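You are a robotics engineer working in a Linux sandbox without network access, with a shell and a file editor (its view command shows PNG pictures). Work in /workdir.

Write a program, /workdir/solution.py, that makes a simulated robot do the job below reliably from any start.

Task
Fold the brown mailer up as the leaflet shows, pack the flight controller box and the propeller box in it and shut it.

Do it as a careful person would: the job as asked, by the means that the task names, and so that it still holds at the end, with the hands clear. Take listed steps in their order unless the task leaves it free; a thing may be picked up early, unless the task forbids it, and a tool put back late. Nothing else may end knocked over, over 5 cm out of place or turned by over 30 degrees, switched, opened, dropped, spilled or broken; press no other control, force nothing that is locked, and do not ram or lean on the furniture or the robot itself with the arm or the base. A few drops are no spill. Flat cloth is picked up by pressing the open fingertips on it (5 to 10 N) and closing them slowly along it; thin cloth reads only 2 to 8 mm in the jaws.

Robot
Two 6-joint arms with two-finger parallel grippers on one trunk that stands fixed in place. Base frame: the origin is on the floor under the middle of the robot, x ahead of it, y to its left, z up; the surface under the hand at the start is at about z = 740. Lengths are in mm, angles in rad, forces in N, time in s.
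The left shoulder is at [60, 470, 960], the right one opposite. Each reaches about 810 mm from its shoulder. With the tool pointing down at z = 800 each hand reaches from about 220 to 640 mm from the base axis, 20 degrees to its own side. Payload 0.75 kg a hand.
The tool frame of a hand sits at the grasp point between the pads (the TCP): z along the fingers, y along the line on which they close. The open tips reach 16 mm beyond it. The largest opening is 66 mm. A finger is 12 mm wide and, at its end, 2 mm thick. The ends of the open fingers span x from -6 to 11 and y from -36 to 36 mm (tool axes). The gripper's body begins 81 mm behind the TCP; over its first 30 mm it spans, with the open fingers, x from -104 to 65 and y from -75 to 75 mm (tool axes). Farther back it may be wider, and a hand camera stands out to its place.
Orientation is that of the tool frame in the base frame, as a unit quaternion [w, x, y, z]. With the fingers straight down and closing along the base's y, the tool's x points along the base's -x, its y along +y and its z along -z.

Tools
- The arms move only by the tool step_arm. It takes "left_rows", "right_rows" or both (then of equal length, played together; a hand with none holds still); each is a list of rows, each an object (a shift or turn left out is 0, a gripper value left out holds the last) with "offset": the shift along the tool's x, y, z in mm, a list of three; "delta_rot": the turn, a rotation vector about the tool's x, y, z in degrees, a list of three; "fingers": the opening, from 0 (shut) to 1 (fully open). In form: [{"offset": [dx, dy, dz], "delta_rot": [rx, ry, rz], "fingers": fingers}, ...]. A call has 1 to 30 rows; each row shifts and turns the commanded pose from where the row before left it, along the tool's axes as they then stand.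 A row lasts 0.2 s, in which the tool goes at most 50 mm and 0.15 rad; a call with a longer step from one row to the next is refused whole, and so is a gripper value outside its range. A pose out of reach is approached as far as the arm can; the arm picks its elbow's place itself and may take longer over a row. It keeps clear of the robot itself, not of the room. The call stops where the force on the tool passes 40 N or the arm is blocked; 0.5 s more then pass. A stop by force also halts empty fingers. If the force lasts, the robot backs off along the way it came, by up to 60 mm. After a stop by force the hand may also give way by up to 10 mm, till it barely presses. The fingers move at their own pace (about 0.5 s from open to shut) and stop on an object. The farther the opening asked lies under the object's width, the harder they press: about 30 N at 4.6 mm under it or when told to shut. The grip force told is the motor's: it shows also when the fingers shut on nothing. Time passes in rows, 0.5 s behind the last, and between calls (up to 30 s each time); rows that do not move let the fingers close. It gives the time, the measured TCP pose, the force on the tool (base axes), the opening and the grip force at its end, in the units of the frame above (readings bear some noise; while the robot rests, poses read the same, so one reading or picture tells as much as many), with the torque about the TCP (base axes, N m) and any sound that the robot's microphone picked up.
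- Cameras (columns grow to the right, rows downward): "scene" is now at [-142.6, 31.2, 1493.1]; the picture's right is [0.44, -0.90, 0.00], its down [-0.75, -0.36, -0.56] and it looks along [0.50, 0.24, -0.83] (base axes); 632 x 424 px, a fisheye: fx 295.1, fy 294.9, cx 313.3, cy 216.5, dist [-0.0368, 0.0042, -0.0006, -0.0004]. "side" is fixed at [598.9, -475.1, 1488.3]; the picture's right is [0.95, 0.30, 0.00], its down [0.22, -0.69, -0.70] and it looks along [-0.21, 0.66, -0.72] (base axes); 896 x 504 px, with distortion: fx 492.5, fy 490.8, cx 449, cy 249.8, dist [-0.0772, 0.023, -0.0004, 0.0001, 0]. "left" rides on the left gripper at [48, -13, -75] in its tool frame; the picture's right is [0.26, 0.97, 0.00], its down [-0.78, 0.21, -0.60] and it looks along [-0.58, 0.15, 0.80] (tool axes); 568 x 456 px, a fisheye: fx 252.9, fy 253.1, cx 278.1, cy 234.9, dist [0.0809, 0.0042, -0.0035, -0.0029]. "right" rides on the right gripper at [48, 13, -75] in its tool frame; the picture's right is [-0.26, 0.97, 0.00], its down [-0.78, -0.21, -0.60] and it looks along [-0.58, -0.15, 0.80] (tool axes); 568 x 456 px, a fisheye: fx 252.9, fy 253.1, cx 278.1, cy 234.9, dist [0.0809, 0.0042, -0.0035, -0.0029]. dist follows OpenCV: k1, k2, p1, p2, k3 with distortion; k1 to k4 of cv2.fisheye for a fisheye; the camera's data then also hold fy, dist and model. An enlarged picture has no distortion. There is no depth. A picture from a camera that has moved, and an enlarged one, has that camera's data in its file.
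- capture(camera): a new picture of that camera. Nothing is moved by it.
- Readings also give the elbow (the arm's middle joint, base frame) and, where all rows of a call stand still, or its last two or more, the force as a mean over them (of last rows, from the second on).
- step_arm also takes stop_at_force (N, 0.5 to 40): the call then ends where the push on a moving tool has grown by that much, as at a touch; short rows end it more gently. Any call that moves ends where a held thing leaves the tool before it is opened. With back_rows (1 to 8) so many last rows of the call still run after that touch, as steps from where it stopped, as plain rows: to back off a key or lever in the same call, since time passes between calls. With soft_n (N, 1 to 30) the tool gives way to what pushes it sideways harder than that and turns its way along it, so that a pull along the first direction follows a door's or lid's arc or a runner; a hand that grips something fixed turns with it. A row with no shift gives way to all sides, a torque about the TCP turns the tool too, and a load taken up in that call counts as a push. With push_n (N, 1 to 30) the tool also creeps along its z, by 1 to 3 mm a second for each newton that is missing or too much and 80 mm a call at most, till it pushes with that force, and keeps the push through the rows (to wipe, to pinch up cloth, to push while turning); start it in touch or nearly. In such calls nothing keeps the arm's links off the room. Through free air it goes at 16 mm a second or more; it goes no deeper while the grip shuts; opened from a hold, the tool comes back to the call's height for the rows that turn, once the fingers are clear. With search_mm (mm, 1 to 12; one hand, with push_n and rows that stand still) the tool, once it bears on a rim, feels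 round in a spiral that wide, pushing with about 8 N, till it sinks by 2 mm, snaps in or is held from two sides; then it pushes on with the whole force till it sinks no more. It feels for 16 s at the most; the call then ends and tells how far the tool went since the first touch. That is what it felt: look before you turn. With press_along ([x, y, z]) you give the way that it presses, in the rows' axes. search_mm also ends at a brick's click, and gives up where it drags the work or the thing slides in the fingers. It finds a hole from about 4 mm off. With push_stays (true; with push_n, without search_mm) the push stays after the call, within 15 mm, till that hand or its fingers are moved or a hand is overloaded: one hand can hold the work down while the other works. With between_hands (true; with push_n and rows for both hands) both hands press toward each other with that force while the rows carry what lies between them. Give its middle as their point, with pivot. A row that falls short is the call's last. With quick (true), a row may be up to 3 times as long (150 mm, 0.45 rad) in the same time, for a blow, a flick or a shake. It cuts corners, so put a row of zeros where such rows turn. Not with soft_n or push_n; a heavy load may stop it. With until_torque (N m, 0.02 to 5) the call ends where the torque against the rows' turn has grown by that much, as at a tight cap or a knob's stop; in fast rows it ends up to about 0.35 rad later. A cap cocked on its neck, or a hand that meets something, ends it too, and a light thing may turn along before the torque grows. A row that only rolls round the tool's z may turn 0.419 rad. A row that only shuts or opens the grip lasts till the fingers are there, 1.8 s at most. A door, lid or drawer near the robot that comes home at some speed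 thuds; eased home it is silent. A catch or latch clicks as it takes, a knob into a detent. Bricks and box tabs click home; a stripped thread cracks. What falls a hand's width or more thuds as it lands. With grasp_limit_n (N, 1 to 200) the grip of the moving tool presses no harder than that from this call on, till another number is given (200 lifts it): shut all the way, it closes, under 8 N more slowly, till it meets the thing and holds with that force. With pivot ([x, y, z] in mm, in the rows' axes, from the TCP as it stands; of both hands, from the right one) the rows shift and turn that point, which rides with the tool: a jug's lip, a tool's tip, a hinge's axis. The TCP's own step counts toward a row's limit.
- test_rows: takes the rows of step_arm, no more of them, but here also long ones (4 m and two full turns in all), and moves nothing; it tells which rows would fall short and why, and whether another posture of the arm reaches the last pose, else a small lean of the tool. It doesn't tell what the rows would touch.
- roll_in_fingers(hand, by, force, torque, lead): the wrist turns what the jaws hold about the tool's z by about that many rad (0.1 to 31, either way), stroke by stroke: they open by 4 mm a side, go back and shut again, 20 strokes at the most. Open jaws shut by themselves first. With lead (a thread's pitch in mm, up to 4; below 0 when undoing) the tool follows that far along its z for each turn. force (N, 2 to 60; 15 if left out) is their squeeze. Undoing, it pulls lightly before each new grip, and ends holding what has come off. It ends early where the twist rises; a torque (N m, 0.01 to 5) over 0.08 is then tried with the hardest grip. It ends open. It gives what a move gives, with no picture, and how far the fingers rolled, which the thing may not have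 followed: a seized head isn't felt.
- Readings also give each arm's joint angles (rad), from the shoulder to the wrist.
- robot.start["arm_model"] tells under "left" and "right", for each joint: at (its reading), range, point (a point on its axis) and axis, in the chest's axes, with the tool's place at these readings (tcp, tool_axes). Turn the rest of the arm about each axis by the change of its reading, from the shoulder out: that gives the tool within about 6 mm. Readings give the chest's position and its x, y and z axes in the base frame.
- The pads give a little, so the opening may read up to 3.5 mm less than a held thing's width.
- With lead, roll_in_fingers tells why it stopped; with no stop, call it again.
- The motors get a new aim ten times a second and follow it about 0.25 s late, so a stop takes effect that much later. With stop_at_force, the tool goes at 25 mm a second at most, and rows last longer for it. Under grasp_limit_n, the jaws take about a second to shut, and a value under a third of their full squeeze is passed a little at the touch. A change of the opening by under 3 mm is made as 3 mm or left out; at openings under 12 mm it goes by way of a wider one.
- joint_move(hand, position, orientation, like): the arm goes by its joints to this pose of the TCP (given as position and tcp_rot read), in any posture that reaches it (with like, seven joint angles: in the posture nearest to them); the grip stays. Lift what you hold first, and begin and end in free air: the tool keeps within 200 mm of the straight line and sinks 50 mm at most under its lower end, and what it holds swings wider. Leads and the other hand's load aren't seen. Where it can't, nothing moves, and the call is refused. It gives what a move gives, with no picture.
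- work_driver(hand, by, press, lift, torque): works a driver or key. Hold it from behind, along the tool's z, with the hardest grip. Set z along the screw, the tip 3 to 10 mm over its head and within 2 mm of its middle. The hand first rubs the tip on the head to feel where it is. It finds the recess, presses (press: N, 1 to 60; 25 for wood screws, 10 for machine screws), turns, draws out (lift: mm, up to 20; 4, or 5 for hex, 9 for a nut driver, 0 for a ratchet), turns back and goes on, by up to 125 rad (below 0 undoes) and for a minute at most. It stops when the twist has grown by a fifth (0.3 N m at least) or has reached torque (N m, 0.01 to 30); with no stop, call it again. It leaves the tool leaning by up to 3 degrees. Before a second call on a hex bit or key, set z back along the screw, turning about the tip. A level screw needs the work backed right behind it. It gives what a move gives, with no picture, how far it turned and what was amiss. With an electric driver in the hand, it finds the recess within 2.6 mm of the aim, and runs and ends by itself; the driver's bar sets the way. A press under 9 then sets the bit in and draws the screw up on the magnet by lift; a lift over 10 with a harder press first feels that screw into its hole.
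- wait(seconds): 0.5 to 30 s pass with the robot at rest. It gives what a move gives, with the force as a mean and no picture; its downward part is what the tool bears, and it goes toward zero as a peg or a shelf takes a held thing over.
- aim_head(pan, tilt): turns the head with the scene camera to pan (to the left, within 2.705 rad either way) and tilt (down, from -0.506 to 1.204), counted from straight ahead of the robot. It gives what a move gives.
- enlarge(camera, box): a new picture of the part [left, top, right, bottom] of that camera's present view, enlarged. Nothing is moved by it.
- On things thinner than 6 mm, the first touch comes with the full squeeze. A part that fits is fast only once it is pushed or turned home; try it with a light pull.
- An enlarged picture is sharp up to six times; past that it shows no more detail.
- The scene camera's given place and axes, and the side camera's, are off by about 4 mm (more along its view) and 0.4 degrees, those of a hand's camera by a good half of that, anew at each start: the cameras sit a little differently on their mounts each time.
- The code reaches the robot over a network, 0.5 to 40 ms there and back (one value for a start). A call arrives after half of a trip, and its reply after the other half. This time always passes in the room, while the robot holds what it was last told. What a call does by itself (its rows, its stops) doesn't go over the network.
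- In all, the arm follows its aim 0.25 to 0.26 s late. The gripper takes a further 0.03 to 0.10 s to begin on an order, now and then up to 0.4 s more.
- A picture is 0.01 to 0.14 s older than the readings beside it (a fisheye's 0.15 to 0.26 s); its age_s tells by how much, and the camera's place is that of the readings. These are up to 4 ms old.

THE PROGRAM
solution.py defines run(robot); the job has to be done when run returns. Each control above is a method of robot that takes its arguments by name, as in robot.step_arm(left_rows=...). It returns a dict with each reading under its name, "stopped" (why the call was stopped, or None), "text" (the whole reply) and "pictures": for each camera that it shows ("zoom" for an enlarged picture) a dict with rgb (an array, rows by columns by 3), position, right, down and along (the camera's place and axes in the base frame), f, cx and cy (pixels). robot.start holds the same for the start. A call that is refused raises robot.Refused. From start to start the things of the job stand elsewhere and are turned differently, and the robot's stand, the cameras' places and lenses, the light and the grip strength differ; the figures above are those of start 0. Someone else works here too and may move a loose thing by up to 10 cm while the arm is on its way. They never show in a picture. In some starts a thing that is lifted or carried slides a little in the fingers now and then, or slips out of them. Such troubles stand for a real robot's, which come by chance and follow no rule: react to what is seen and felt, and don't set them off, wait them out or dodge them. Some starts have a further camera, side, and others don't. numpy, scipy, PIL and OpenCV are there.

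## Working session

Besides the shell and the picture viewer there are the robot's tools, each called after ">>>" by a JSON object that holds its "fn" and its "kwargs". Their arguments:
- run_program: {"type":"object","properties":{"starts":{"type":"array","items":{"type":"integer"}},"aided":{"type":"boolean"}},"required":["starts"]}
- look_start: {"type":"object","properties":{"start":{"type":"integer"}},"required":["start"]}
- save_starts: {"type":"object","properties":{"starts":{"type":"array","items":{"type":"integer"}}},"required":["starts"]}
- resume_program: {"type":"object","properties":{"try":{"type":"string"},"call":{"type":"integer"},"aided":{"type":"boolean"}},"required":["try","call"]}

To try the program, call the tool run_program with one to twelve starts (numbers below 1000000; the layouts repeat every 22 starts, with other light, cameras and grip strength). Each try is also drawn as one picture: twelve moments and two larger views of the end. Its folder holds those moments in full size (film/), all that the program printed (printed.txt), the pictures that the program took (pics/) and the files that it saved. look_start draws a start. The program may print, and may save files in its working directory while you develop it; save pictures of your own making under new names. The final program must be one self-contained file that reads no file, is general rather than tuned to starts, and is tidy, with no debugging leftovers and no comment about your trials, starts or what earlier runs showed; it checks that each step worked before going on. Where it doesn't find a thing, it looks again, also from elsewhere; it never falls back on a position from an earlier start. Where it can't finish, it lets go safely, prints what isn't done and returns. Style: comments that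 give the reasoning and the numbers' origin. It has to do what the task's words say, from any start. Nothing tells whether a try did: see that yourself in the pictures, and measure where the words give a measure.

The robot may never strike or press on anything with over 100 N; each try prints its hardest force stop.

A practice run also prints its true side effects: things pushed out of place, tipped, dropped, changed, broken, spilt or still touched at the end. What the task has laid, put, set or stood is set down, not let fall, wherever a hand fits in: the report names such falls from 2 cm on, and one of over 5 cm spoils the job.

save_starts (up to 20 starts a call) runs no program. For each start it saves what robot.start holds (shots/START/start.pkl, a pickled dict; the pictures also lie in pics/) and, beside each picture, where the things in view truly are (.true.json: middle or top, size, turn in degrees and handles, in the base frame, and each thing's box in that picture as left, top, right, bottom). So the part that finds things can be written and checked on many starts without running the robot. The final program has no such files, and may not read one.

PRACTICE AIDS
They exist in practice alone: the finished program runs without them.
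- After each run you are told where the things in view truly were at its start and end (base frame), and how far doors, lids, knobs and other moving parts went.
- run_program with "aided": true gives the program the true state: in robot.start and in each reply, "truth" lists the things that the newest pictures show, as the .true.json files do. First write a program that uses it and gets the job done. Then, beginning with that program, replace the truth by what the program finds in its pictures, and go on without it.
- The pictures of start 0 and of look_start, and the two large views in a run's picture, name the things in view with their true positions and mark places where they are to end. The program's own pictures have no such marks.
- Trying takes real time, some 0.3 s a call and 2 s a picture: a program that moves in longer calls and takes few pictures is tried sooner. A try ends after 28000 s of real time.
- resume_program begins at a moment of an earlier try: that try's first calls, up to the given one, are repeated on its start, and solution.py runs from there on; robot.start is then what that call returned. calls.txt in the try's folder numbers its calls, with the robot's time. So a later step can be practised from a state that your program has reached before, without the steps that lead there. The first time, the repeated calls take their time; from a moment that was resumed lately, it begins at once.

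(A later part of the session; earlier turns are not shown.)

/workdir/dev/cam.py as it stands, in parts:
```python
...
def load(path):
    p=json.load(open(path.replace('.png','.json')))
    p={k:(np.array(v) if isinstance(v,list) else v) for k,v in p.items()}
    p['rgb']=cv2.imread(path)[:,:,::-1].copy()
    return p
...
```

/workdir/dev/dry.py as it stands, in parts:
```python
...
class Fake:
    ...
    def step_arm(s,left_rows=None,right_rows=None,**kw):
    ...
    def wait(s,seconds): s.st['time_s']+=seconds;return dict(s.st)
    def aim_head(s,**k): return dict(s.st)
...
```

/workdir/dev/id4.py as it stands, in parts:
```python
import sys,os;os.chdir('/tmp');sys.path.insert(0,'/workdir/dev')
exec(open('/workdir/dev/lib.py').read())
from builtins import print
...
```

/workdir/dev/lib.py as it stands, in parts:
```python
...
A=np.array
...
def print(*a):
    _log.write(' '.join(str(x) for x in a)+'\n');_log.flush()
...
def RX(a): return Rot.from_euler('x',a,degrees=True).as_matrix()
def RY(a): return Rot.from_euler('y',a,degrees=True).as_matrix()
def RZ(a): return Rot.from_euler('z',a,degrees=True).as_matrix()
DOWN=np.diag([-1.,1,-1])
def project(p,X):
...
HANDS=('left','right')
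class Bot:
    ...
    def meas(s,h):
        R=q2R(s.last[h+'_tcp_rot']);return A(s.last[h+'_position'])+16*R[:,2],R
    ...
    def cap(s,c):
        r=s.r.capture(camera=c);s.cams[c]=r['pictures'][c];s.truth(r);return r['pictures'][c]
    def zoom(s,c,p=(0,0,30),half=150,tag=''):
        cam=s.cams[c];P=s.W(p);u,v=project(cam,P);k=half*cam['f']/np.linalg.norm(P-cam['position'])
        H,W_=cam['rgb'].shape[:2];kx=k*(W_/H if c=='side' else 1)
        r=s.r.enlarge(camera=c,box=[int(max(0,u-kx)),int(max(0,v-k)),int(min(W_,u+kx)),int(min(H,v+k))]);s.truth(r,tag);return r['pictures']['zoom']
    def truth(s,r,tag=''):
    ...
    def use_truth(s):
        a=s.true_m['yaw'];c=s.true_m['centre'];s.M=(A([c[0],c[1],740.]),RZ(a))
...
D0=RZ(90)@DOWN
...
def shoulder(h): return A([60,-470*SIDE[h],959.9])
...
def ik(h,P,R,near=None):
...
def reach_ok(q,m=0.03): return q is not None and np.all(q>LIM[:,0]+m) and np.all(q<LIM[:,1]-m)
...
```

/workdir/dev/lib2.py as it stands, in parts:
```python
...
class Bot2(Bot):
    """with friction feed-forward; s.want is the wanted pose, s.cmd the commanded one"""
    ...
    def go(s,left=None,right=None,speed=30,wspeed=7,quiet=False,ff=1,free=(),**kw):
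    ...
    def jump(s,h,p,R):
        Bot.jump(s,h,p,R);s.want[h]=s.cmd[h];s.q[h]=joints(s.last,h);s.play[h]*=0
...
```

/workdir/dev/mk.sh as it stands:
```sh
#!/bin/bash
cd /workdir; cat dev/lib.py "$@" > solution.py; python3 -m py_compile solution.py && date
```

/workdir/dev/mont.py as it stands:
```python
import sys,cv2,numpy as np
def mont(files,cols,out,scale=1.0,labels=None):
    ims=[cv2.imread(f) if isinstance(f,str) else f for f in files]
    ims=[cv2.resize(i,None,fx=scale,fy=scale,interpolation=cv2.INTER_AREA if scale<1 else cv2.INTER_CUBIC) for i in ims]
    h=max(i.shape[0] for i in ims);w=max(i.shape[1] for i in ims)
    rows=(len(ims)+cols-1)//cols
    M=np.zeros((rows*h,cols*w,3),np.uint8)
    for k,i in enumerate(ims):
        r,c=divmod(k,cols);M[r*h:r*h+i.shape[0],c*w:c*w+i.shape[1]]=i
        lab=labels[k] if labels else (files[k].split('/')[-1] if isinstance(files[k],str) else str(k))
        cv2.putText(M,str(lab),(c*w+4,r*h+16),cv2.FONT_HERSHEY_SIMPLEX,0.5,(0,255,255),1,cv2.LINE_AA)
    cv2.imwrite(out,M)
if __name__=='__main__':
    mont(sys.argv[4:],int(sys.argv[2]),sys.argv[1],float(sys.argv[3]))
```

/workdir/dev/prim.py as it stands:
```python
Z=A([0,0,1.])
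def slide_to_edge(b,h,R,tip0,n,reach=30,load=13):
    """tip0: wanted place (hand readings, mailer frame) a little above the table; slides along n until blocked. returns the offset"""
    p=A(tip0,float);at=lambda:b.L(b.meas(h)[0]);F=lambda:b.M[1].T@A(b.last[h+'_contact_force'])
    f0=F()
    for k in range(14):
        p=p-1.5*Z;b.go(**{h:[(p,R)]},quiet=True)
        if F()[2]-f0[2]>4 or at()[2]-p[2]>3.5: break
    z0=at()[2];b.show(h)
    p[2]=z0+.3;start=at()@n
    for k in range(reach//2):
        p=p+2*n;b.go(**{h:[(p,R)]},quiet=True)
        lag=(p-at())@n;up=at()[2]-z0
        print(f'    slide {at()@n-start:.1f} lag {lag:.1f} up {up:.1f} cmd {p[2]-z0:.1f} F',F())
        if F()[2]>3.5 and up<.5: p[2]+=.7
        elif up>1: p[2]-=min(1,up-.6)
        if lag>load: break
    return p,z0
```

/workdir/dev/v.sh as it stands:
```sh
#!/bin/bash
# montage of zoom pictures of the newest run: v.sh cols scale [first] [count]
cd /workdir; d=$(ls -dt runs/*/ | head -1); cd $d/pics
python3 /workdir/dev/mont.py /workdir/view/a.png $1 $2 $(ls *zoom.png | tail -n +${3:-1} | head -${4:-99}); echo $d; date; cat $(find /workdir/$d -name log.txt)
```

View /workdir/view/a.png

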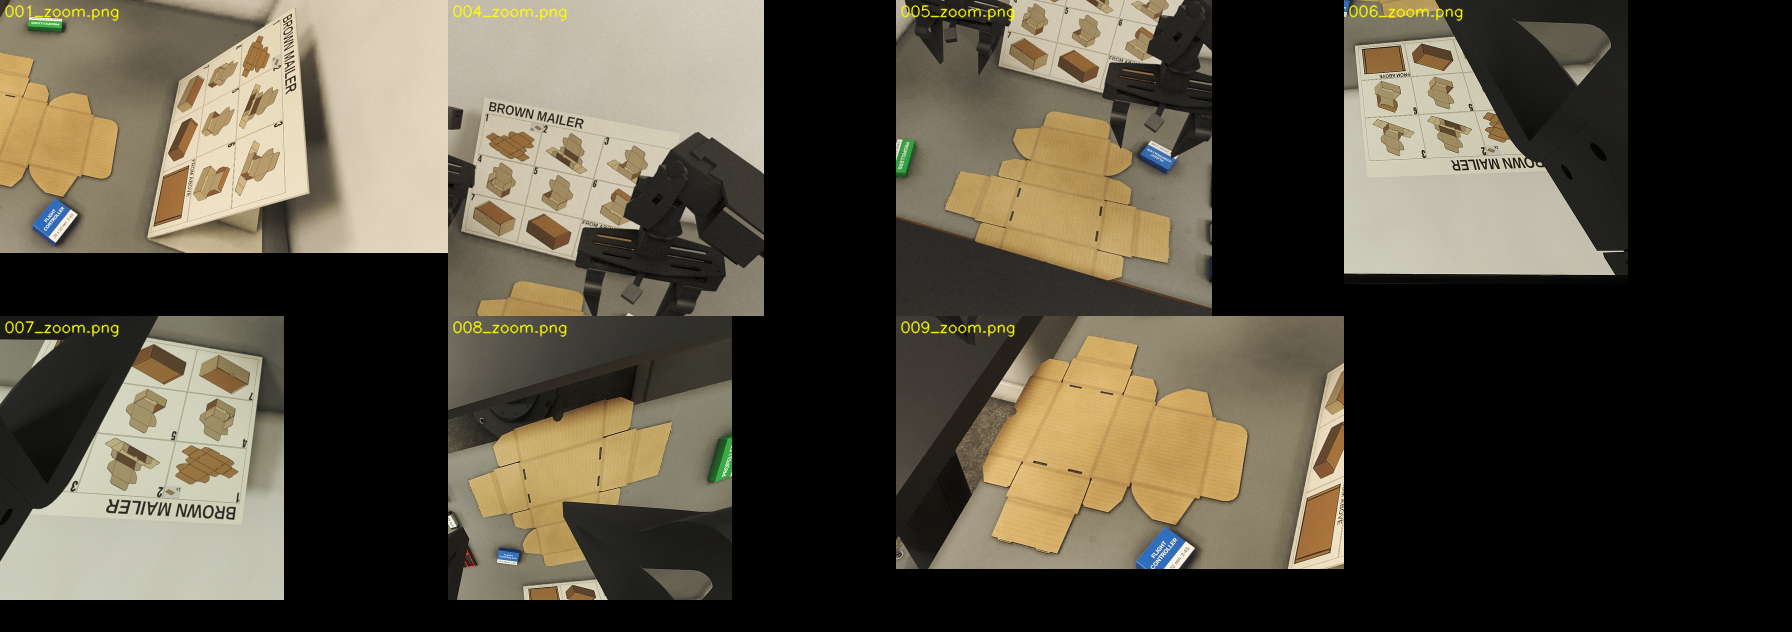

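```bash
cd /workdir; sed -n 24,32p runs/020_start3/calls.txt | cut -c1-150
cat > dev/e4.py <<'E'
def run(robot):
    b=Bot2(robot,watch=900);b.cap('scene');b.use_truth()
    Y=-83;dr=A([3.8,1.8,6.7])
    Zm=lambda t:b.zoom('scene',(70,-70,20),90,t)
    def g(t,r=40):
        t=np.radians(t);return (A([90+r*np.cos(t)+2*np.sin(t),Y,r*np.sin(t)+3])-dr,RY(30)@D0,0)
    b.go(right=[g(10,70),g(30,75)],speed=15,free=['right']);b.go(right=[g(5,65),g(10,45)],speed=15)
    import time
    for top,hold in ((92,0),(92,0),(92,10),(92,30),(92,60),(135,0),(135,30),(180,0),(180,30)):
        b.go(right=[g(t) for t in np.linspace(30,top,6)],speed=15,quiet=True)
        t0=time.time()
        for k in range(2):
            if hold>30*k: robot.wait(seconds=min(30,hold-30*k))
        print('real',round(time.time()-t0,1))
        Zm(f'push {top} {hold}')
        b.go(right=[g(t) for t in np.linspace(top,20,6)],speed=15,quiet=True)
        Zm('rel')
    b.M=(np.zeros(3),np.eye(3))
    b.go(right=[((300,-100,900),RZ(0)@b.want['right'][1]),((300,-300,1000),DOWN)],left=[((330,200,900),b.want['left'][1]),((330,200,1000),DOWN)],free=HANDS)
    robot.aim_head(pan=0.3,tilt=0.8);cam=b.cap('scene');out=[]
    P=A([420,170,1100.]);v=P-cam['position'];v/=np.linalg.norm(v);z=np.cross(v,[0,0,1]);z/=np.linalg.norm(z)
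    for x,f in ((v,1),(np.cross(z,v),1),(np.cross(z,v),0),(-v,1),(-v,0)):
        R=np.c_[x,np.cross(z,x),z]
        try: b.jump('left',P+60*z,R)
        except Exception as e: print(e);continue
        b.last=robot.step_arm(left_rows=[{'fingers':f}]*6)
        out.append((b.meas('left'),b.last['left_finger_gap'],b.zoom('scene',P-30*z,135)))
    pickle.dump(out,open('grip.pkl','wb'))
E
dev/mk.sh dev/flat.py dev/lib2.py dev/prim.py dev/e4.py
```

```text
24 22.7 s enlarge
25 25.6 s step_arm
26 25.6 s enlarge
27 27.9 s step_arm
28 27.9 s enlarge
29 30.1 s step_arm
30 30.1 s enlarge
31 32.2 s step_arm
32 32.2 s enlarge
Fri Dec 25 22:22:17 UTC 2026
```

>>> {"fn": "resume_program", "kwargs": {"try": "runs/020_start3", "call": 25, "aided": true}}

```text
start 3: the program ran to its end; ended at 256 s after 63 calls; force stops 0; side effects: none; picture: runs/021_start3/film.png
truly, at the start (base frame, mm): brown mailer middle [392.0, 135.0, 741.0], turned -87.0 degrees; flight controller box middle [451.0, -175.0, 749.0], turned -166.0 degrees; brown mailer inside top [396.0, 135.0, 743.0], turned -87.0 degrees; propeller box middle [396.0, 494.0, 749.0], turned 2.0 degrees; brown mailer right front ear middle [311.0, 16.0, 741.0], turned to -0.0 degrees (shut 90.0, open 0.0); brown mailer right outer wall middle [398.0, 10.0, 741.0], turned to -0.0 degrees (shut 90.0, open 0.0); brown mailer right wall top middle [399.0, -25.0, 741.0], turned to 0.0 degrees (shut 90.0, open 0.0); brown mailer right inner wall middle [401.0, -59.0, 741.0], turned to 0.0 degrees (shut 90.0, open 0.0); brown mailer right back ear middle [484.0, 24.0, 741.0], turned to 0.0 degrees (shut 90.0, open 0.0); brown mailer front wall middle [304.0, 131.0, 741.0], turned to 0.0 degrees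 (shut 90.0, open 0.0); brown mailer left inner wall middle [384.0, 329.0, 741.0], turned to 0.0 degrees (shut 90.0, open 0.0); brown mailer left wall top middle [385.0, 295.0, 741.0], turned to 0.0 degrees (shut 90.0, open 0.0); brown mailer left outer wall middle [387.0, 260.0, 741.0], turned to -0.0 degrees (shut 90.0, open 0.0); brown mailer back wall middle [480.0, 139.0, 741.0], turned to -0.0 degrees (shut 90.0, open 0.0); brown mailer left front ear middle [300.0, 246.0, 741.0], turned to -0.0 degrees (shut 90.0, open 0.0); brown mailer left back ear middle [474.0, 254.0, 741.0], turned to 0.0 degrees (shut 90.0, open 0.0)
truly, at the end (base frame, mm): brown mailer middle [395.0, 141.0, 742.0], turned -85.0 degrees; flight controller box middle [451.0, -175.0, 749.0], turned -166.0 degrees; brown mailer inside top [399.0, 141.0, 743.0], turned -85.0 degrees; propeller box middle [396.0, 494.0, 749.0], turned 2.0 degrees; small red pack middle [298.0, -295.0, 749.0], turned -87.0 degrees; small white pack middle [298.0, -347.0, 749.0], turned -94.0 degrees; small blue pack middle [298.0, -243.0, 749.0], turned -88.0 degrees; small blue pack middle [378.0, -295.0, 749.0], turned -92.0 degrees; small red pack middle [378.0, -347.0, 749.0], turned -93.0 degrees; small white pack middle [378.0, -243.0, 749.0], turned -86.0 degrees; pack caddy middle [501.0, -295.0, 745.0], turned -90.0 degrees; brown mailer right front ear middle [316.0, 50.0, 766.0], turned to 103.7 degrees (shut 90.0, open 0.0); brown mailer back wall middle [483.0, 149.0, 742.0], turned to -0.0 degrees (shut 90.0, open 0.0); brown mailer right outer wall middle [406.0, 17.0, 742.0], turned to 0.0 degrees (shut 90.0, open 0.0); brown mailer right back ear middle [492.0, 35.0, 742.0], turned to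 0.0 degrees (shut 90.0, open 0.0); brown mailer front wall middle [307.0, 133.0, 742.0], turned to 0.0 degrees (shut 90.0, open 0.0)
truly, parts that move: brown mailer right front ear turns from 90 (shut) to 0 (open) degrees: -0 at the start, -0 to 172 on the way, 103.7 at the end; brown mailer right outer wall turns from 90 (shut) to 0 (open) degrees: -0 at the start, -0 to -0 on the way, 0 at the end; brown mailer right wall top turns from 90 (shut) to 0 (open) degrees: 0 at the start, 0 to 0 on the way, -0 at the end; brown mailer right inner wall turns from 90 (shut) to 0 (open) degrees: 0 at the start, 0 to 0 on the way, -0 at the end; brown mailer right back ear turns from 90 (shut) to 0 (open) degrees: 0 at the start, 0 to 0 on the way, 0 at the end; brown mailer front wall turns from 90 (shut) to 0 (open) degrees: 0 at the start, 0 to 0 on the way, 0 at the end; brown mailer left inner wall turns from 90 (shut) to 0 (open) degrees: 0 at the start, 0 to 0 on the way, -0 at the end; brown mailer left wall top turns from 90 (shut) to 0 (open) degrees: 0 at the start, 0 to 0 on the way, -0 at the end
```

```bash
cd /workdir; dev/v.sh 3 0.6 19
```

```text
runs/021_start3/
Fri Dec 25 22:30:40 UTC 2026
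 T  M[394.0, 138.0, 742.0] y-86.0 t0 RFE=15
  t27 r at [143.1 -86.2  35. ] err [-9.1 -1.4  1.2] F [-0.5  0.2 -3.6] gap 0.0
  t28 r at [138.8 -82.7  -0. ] err [ 8.   2.1 -4.1] F [ 9.6 -4.9  2.6] gap 0.0
real 0.0
 T push 92 0 M[396.0, 141.0, 742.0] y-85.0 t0 RFE=88
 T rel M[396.0, 140.0, 742.0] y-85.0 t0 RFE=42
real 0.0
 T push 92 0 M[396.0, 140.0, 742.0] y-85.0 t0 RFE=90
 T rel M[396.0, 140.0, 742.0] y-85.0 t0 RFE=45
real 17.2
 T push 92 10 M[396.0, 140.0, 742.0] y-85.0 t0 RFE=91
 T rel M[396.0, 140.0, 742.0] y-85.0 t0 RFE=52
real 49.0
 T push 92 30 M[396.0, 140.0, 742.0] y-85.0 t0 RFE=92
 T rel M[396.0, 140.0, 742.0] y-85.0 t0 RFE=53
real 98.5
 T push 92 60 M[396.0, 140.0, 742.0] y-85.0 t0 RFE=92
 T rel M[396.0, 140.0, 742.0] y-85.0 t0 RFE=54
real 0.0
 T push 135 0 M[396.0, 140.0, 742.0] y-85.0 t0 RFE=136
 T rel M[396.0, 140.0, 742.0] y-85.0 t0 RFE=68
real 50.9
 T push 135 30 M[396.0, 140.0, 742.0] y-85.0 t0 RFE=139
 T rel M[396.0, 140.0, 742.0] y-85.0 t0 RFE=83
real 0.0
 T push 180 0 M[396.0, 140.0, 742.0] y-85.0 t0 RFE=172
 T rel M[396.0, 140.0, 742.0] y-85.0 t0 RFE=91
real 53.1
 T push 180 30 M[396.0, 141.0, 742.0] y-85.0 t0 RFE=172
 T rel M[396.0, 141.0, 742.0] y-85.0 t0 RFE=104
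  t234 l at [325.9 199.6 992.5] err [-4.1 -0.4 -7.5] F [-0.2  0.5 -2.4] gap 66.0
  t234 r at [ 297.9 -302.3 1002.4] err [-2.1 -2.3  2.4] F [-1.   1.  -1.6] gap 0.0
 T  M[395.0, 141.0, 742.0] y-85.0 t0 RFE=104
  t239 l at [ 435.7  110.2 1095.7] err [109.9 -89.4 103.2] F [ 0.1 -0.9  1.6] gap 66.0
 T  M[395.0, 141.0, 742.0] y-85.0 t0 RFE=104
  t242 l at [ 434.5  111.  1093.1] err [-0.9 -1.  -6.9] F [ 0.  -0.7  0.1] gap 66.0
 T  M[395.0, 141.0, 742.0] y-85.0 t0 RFE=104
  t245 l at [ 434.6  111.1 1092.7] err [-0.8 -0.9 -7.3] F [-0.6 -0.6  0.4] gap 66.0
 T  M[395.0, 141.0, 742.0] y-85.0 t0 RFE=104
  t251 l at [ 434.7  110.1 1094.7] err [-0.7 -1.9 -5.3] F [ 0.1 -1.   1.1] gap 0.0
 T  M[395.0, 141.0, 742.0] y-85.0 t0 RFE=104
  t254 l at [ 435.6  111.1 1092.5] err [ 0.2 -0.9 -7.5] F [ 1.3 -0.2  0.7] gap 65.7
 T  M[395.0, 141.0, 742.0] y-85.0 t0 RFE=104
```

View /workdir/view/a.png

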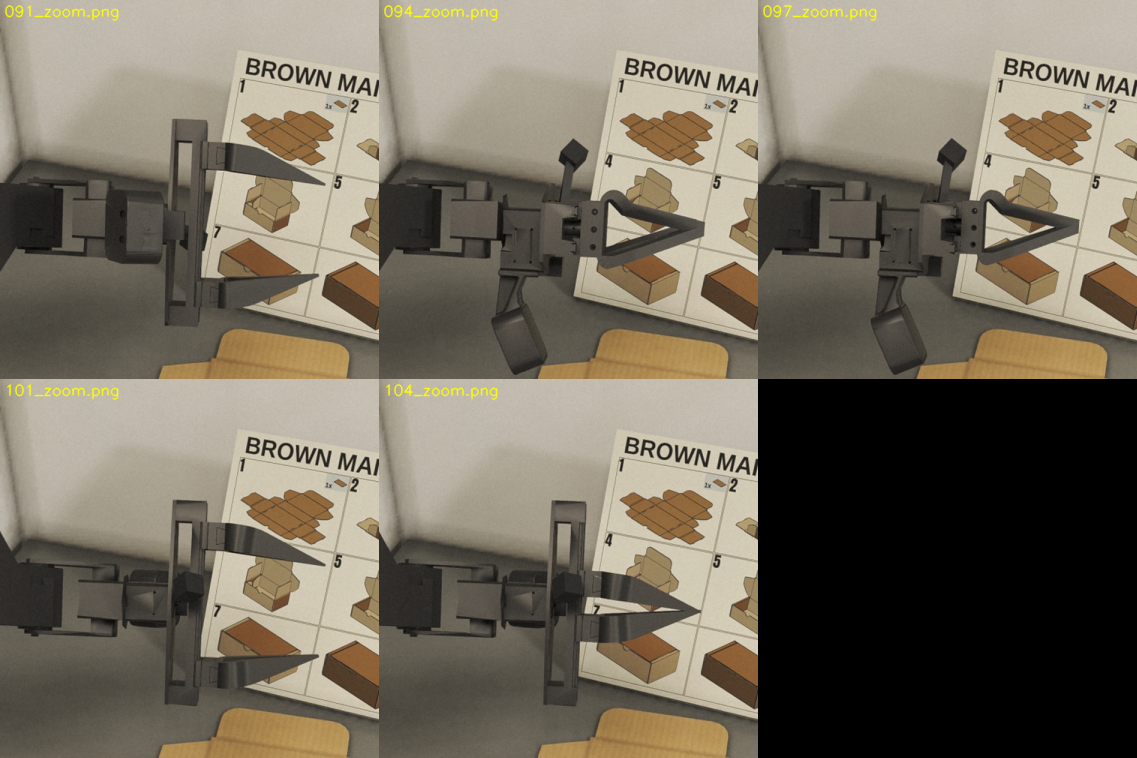

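```bash
cd /workdir
cat > dev/grip.py <<'E'
import sys,os;os.chdir('/tmp');sys.path.insert(0,'/workdir/dev')
exec(open('/workdir/dev/lib.py').read())
from builtins import print
from mont import mont
G=pickle.load(open('/workdir/runs/021_start3/grip.pkl','rb'));ims=[]
for k,ax in ((2,0),(3,1),(4,1)):
    (P,R),gap,pic=G[k];s=3
    zs=np.arange(-230,20,1/s);us=np.arange(-125 if ax==0 else -90,90,1/s);Zz,U=np.meshgrid(zs,us)
    X=P+Zz[...,None]*R[:,2]+U[...,None]*R[:,ax];uv=project(pic,X).astype(np.float32)
    im=cv2.remap(pic['rgb'][...,::-1],uv[...,0],uv[...,1],cv2.INTER_CUBIC);im=(255*(im/255.)**.55).astype(np.uint8)
    for z in range(-220,20,20):
        c=int((z-zs[0])*s);cv2.line(im,(c,0),(c,999),(0,0,255) if z==0 else (255,200,0),1);cv2.putText(im,str(z),(c+2,40),0,.4,(0,0,200))
    for u in range(-120,90,20):
        c=int((u-us[0])*s);cv2.line(im,(0,c),(999,c),(0,0,255) if u==0 else (255,200,0),1);cv2.putText(im,str(u),(2,c-2),0,.4,(0,0,200))
    ims.append(im)
mont([ims[0],ims[1]],2,'/workdir/view/a.png',1)
E
python3 dev/grip.py
```

```text
(no output)
```

View /workdir/view/a.png

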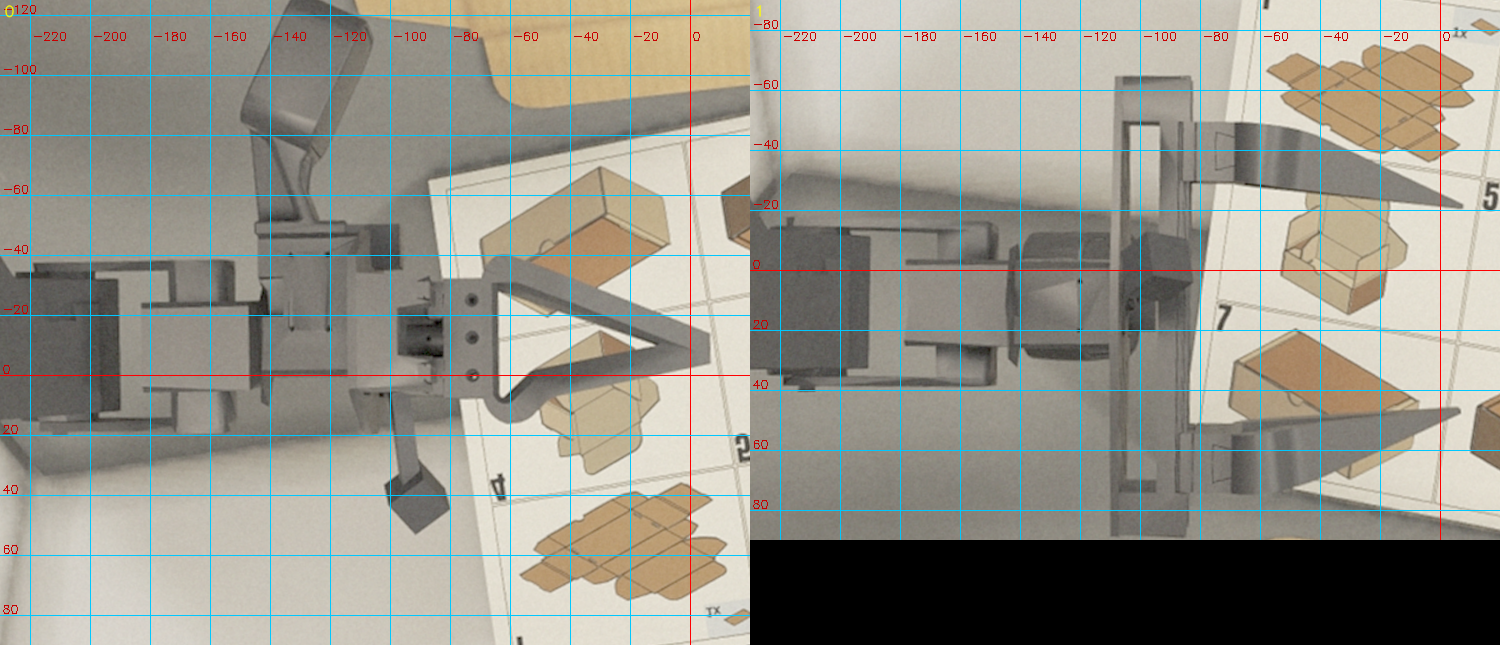

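```bash
cd /workdir
for g in osmesa egl; do MUJOCO_GL=$g timeout 60 python3 -c "
import mujoco
m=mujoco.MjModel.from_xml_string('<mujoco><worldbody><geom size=\"1\"/></worldbody></mujoco>');r=mujoco.Renderer(m,100,100);d=mujoco.MjData(m);r.update_scene(d);print(r.render().shape)" 2>&1 | tail -1; done; nproc; python3 -c "import numba" 2>&1 | tail -1
```

```text
AttributeError: 'NoneType' object has no attribute 'glGetError'
AttributeError: 'NoneType' object has no attribute 'eglQueryString'
2
ModuleNotFoundError: No module named 'numba'
```

```bash
cd /workdir; cat > dev/e2.py <<'E'
def run(robot):
    b=Bot2(robot,watch=700);b.truth(robot.start);b.use_truth()
    rng=np.random.default_rng(int(b.M[0][0]));data=[]
    M=b.M;b.M=(np.zeros(3),np.eye(3))
    park={'left':A([330,450,980.]),'right':A([300,-330,980.])}
    b.go(left=[(park['left'],DOWN,1)],right=[(park['right'],DOWN,1)])
    for h in HANDS:
        n=0
        for _ in range(4000):
            if n>=15: break
            P=M[0]+M[1]@A([rng.uniform(-150,150),rng.uniform(-60,120),rng.uniform(50,140)])
            d=P-shoulder(h);psi=np.degrees(np.arctan2(d[1],d[0]))
            R=RZ(psi)@RY(-rng.uniform(-10,50))@RX(rng.uniform(-30,30))@RZ(-psi+rng.uniform(-130,130))@DOWN
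            if P[0]<290 or (P-130*R[:,2])[0]<290 or P[0]>520 or (P-115*R[:,2]-118*R[:,0])[2]<790 or (P-115*R[:,2]-118*R[:,0])[0]<230: continue
            look=P-90*R[:,2]+48*R[:,0];v=.8*R[:,2]-.58*R[:,0]
            if v[2]>-.3 or np.linalg.norm(look+v*(740-look[2])/v[2]-M[0]-M[1]@[0,40,0])>190: continue
            P0,R0=b.want[h];rv=Rot.from_matrix(R0.T@R).as_rotvec();q=b.q[h];ok=True
            for t in np.linspace(0,1,14):
                q1=ik(h,P0+(P-P0)*t,R0@Rot.from_rotvec(rv*t).as_matrix(),q)
                if not(reach_ok(q1,0.08) and q1[4]>0.25 and np.abs(q1-q).max()<1): ok=False;break
                q=q1
            if not ok: continue
            n+=1
            for k in range(1+(n%3==0)):
                d=rng.normal(size=3);d*=k*12/np.linalg.norm(d)
                r=b.go(**{h:[(P+d,R)]},speed=6 if k else 45,wspeed=7.5,quiet=True);r=robot.wait(seconds=.6);r.pop('truth',0)
                data.append(dict(h=h,cmd=b.cmd[h],want=b.want[h],play=b.play[h].copy(),r=r,pic=b.cap(h)))
        b.go(**{h:[(b.want[h][0]+[0,0,100],b.want[h][1]),(park[h],DOWN)]},speed=45)
    pickle.dump(dict(data=data,M=M,start=robot.start),open('data.pkl','wb'))
E
dev/mk.sh dev/flat.py dev/lib2.py dev/e2.py; for s in 6 10 21; do timeout 100 python3 dev/dry.py $s; done
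```

```text
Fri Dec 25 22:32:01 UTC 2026Traceback (most recent call last):
  File "/workdir/dev/dry.py", line 34, in <module>
    r=Fake(int(sys.argv[1]));S.run(r);builtins.print('dry ok, time',round(r.st['time_s']))
                             ~~~~~^^^
  File "/workdir/solution.py", line 257, in run
    r=b.go(**{h:[(P+d,R)]},speed=6 if k else 45,wspeed=7.5,quiet=True);r=robot.wait(seconds=.6);r.pop('truth',0)
  File "/workdir/solution.py", line 206, in go
    s.last=s.r.step_arm(**{h+'_rows':rows[h][i:i+30] for h in rows},**kw)
           ~~~~~~~~~~~~^^^^^^^^^^^^^^^^^^^^^^^^^^^^^^^^^^^^^^^^^^^^^^^^^^
  File "/workdir/dev/dry.py", line 20, in step_arm
    assert np.linalg.norm(o)<=50 and np.linalg.norm(w)<=.15,(h,r)
           ^^^^^^^^^^^^^^^^^^^^^^^^^^^^^^^^^^^^^^^^^^^^^^^^
AssertionError: ('left', {'offset': [6.987660200308854, -6.592923796400476, -0.929359338590309], 'delta_rot': [-0.690323639528174, -0.4050071316276625, 8.910772754249345]})
Traceback (most recent call last):
  File "/workdir/dev/dry.py", line 34, in <module>
    r=Fake(int(sys.argv[1]));S.run(r);builtins.print('dry ok, time',round(r.st['time_s']))
                             ~~~~~^^^
  File "/workdir/solution.py", line 257, in run
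    r=b.go(**{h:[(P+d,R)]},speed=6 if k else 45,wspeed=7.5,quiet=True);r=robot.wait(seconds=.6);r.pop('truth',0)
  File "/workdir/solution.py", line 206, in go
    s.last=s.r.step_arm(**{h+'_rows':rows[h][i:i+30] for h in rows},**kw)
           ~~~~~~~~~~~~^^^^^^^^^^^^^^^^^^^^^^^^^^^^^^^^^^^^^^^^^^^^^^^^^^
  File "/workdir/dev/dry.py", line 20, in step_arm
    assert np.linalg.norm(o)<=50 and np.linalg.norm(w)<=.15,(h,r)
           ^^^^^^^^^^^^^^^^^^^^^^^^^^^^^^^^^^^^^^^^^^^^^^^^
AssertionError: ('left', {'offset': [-26.58692083310752, 5.603975390692444, -42.4850432592716], 'delta_rot': [-1.6773184200782063, 0.9717479910320649, 4.428930515719058]})
Traceback (most recent call last):
  File "/workdir/dev/dry.py", line 34, in <module>
    r=Fake(int(sys.argv[1]));S.run(r);builtins.print('dry ok, time',round(r.st['time_s']))
                             ~~~~~^^^
  File "/workdir/solution.py", line 257, in run
    r=b.go(**{h:[(P+d,R)]},speed=6 if k else 45,wspeed=7.5,quiet=True);r=robot.wait(seconds=.6);r.pop('truth',0)
  File "/workdir/solution.py", line 206, in go
    s.last=s.r.step_arm(**{h+'_rows':rows[h][i:i+30] for h in rows},**kw)
           ~~~~~~~~~~~~^^^^^^^^^^^^^^^^^^^^^^^^^^^^^^^^^^^^^^^^^^^^^^^^^^
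  File "/workdir/dev/dry.py", line 20, in step_arm
    assert np.linalg.norm(o)<=50 and np.linalg.norm(w)<=.15,(h,r)
           ^^^^^^^^^^^^^^^^^^^^^^^^^^^^^^^^^^^^^^^^^^^^^^^^
AssertionError: ('right', {'offset': [1.7688588807306251, -5.730608792805836, 6.412799181822504], 'delta_rot': [-1.4746468504218686, 0.9353906239661375, 8.498277361963723]})
```

```bash
cd /workdir && ls dev runs && wc -l dev/*.py
```

```text
dev:
cal.pkl
cam.py
dry.py
e1.py
e2.py
e3.py
e4.py
flat.py
geo0.py
grip.py
id1.py
id2.py
id3.py
id4.py
lay.py
lib.py
lib2.py
mk.sh
mont.py
prim.py
v.sh

runs:
003_start0
004_start0
005_start0
006_start0
007_start0
008_start0
009_start0
010_start0
011_start0
011_start7
012_start0
012_start10
012_start21
012_start7
013_start3
014_start3
015_start3
016_start3
017_start3
018_start3
019_start3
020_start3
021_start3
   26 dev/cam.py
   34 dev/dry.py
   28 dev/e1.py
   29 dev/e2.py
   34 dev/e3.py
   28 dev/e4.py
   37 dev/flat.py
   19 dev/geo0.py
   16 dev/grip.py
   22 dev/id1.py
   19 dev/id2.py
   35 dev/id3.py
   21 dev/id4.py
    9 dev/lay.py
  134 dev/lib.py
   60 dev/lib2.py
   14 dev/mont.py
   18 dev/prim.py
  583 total
```

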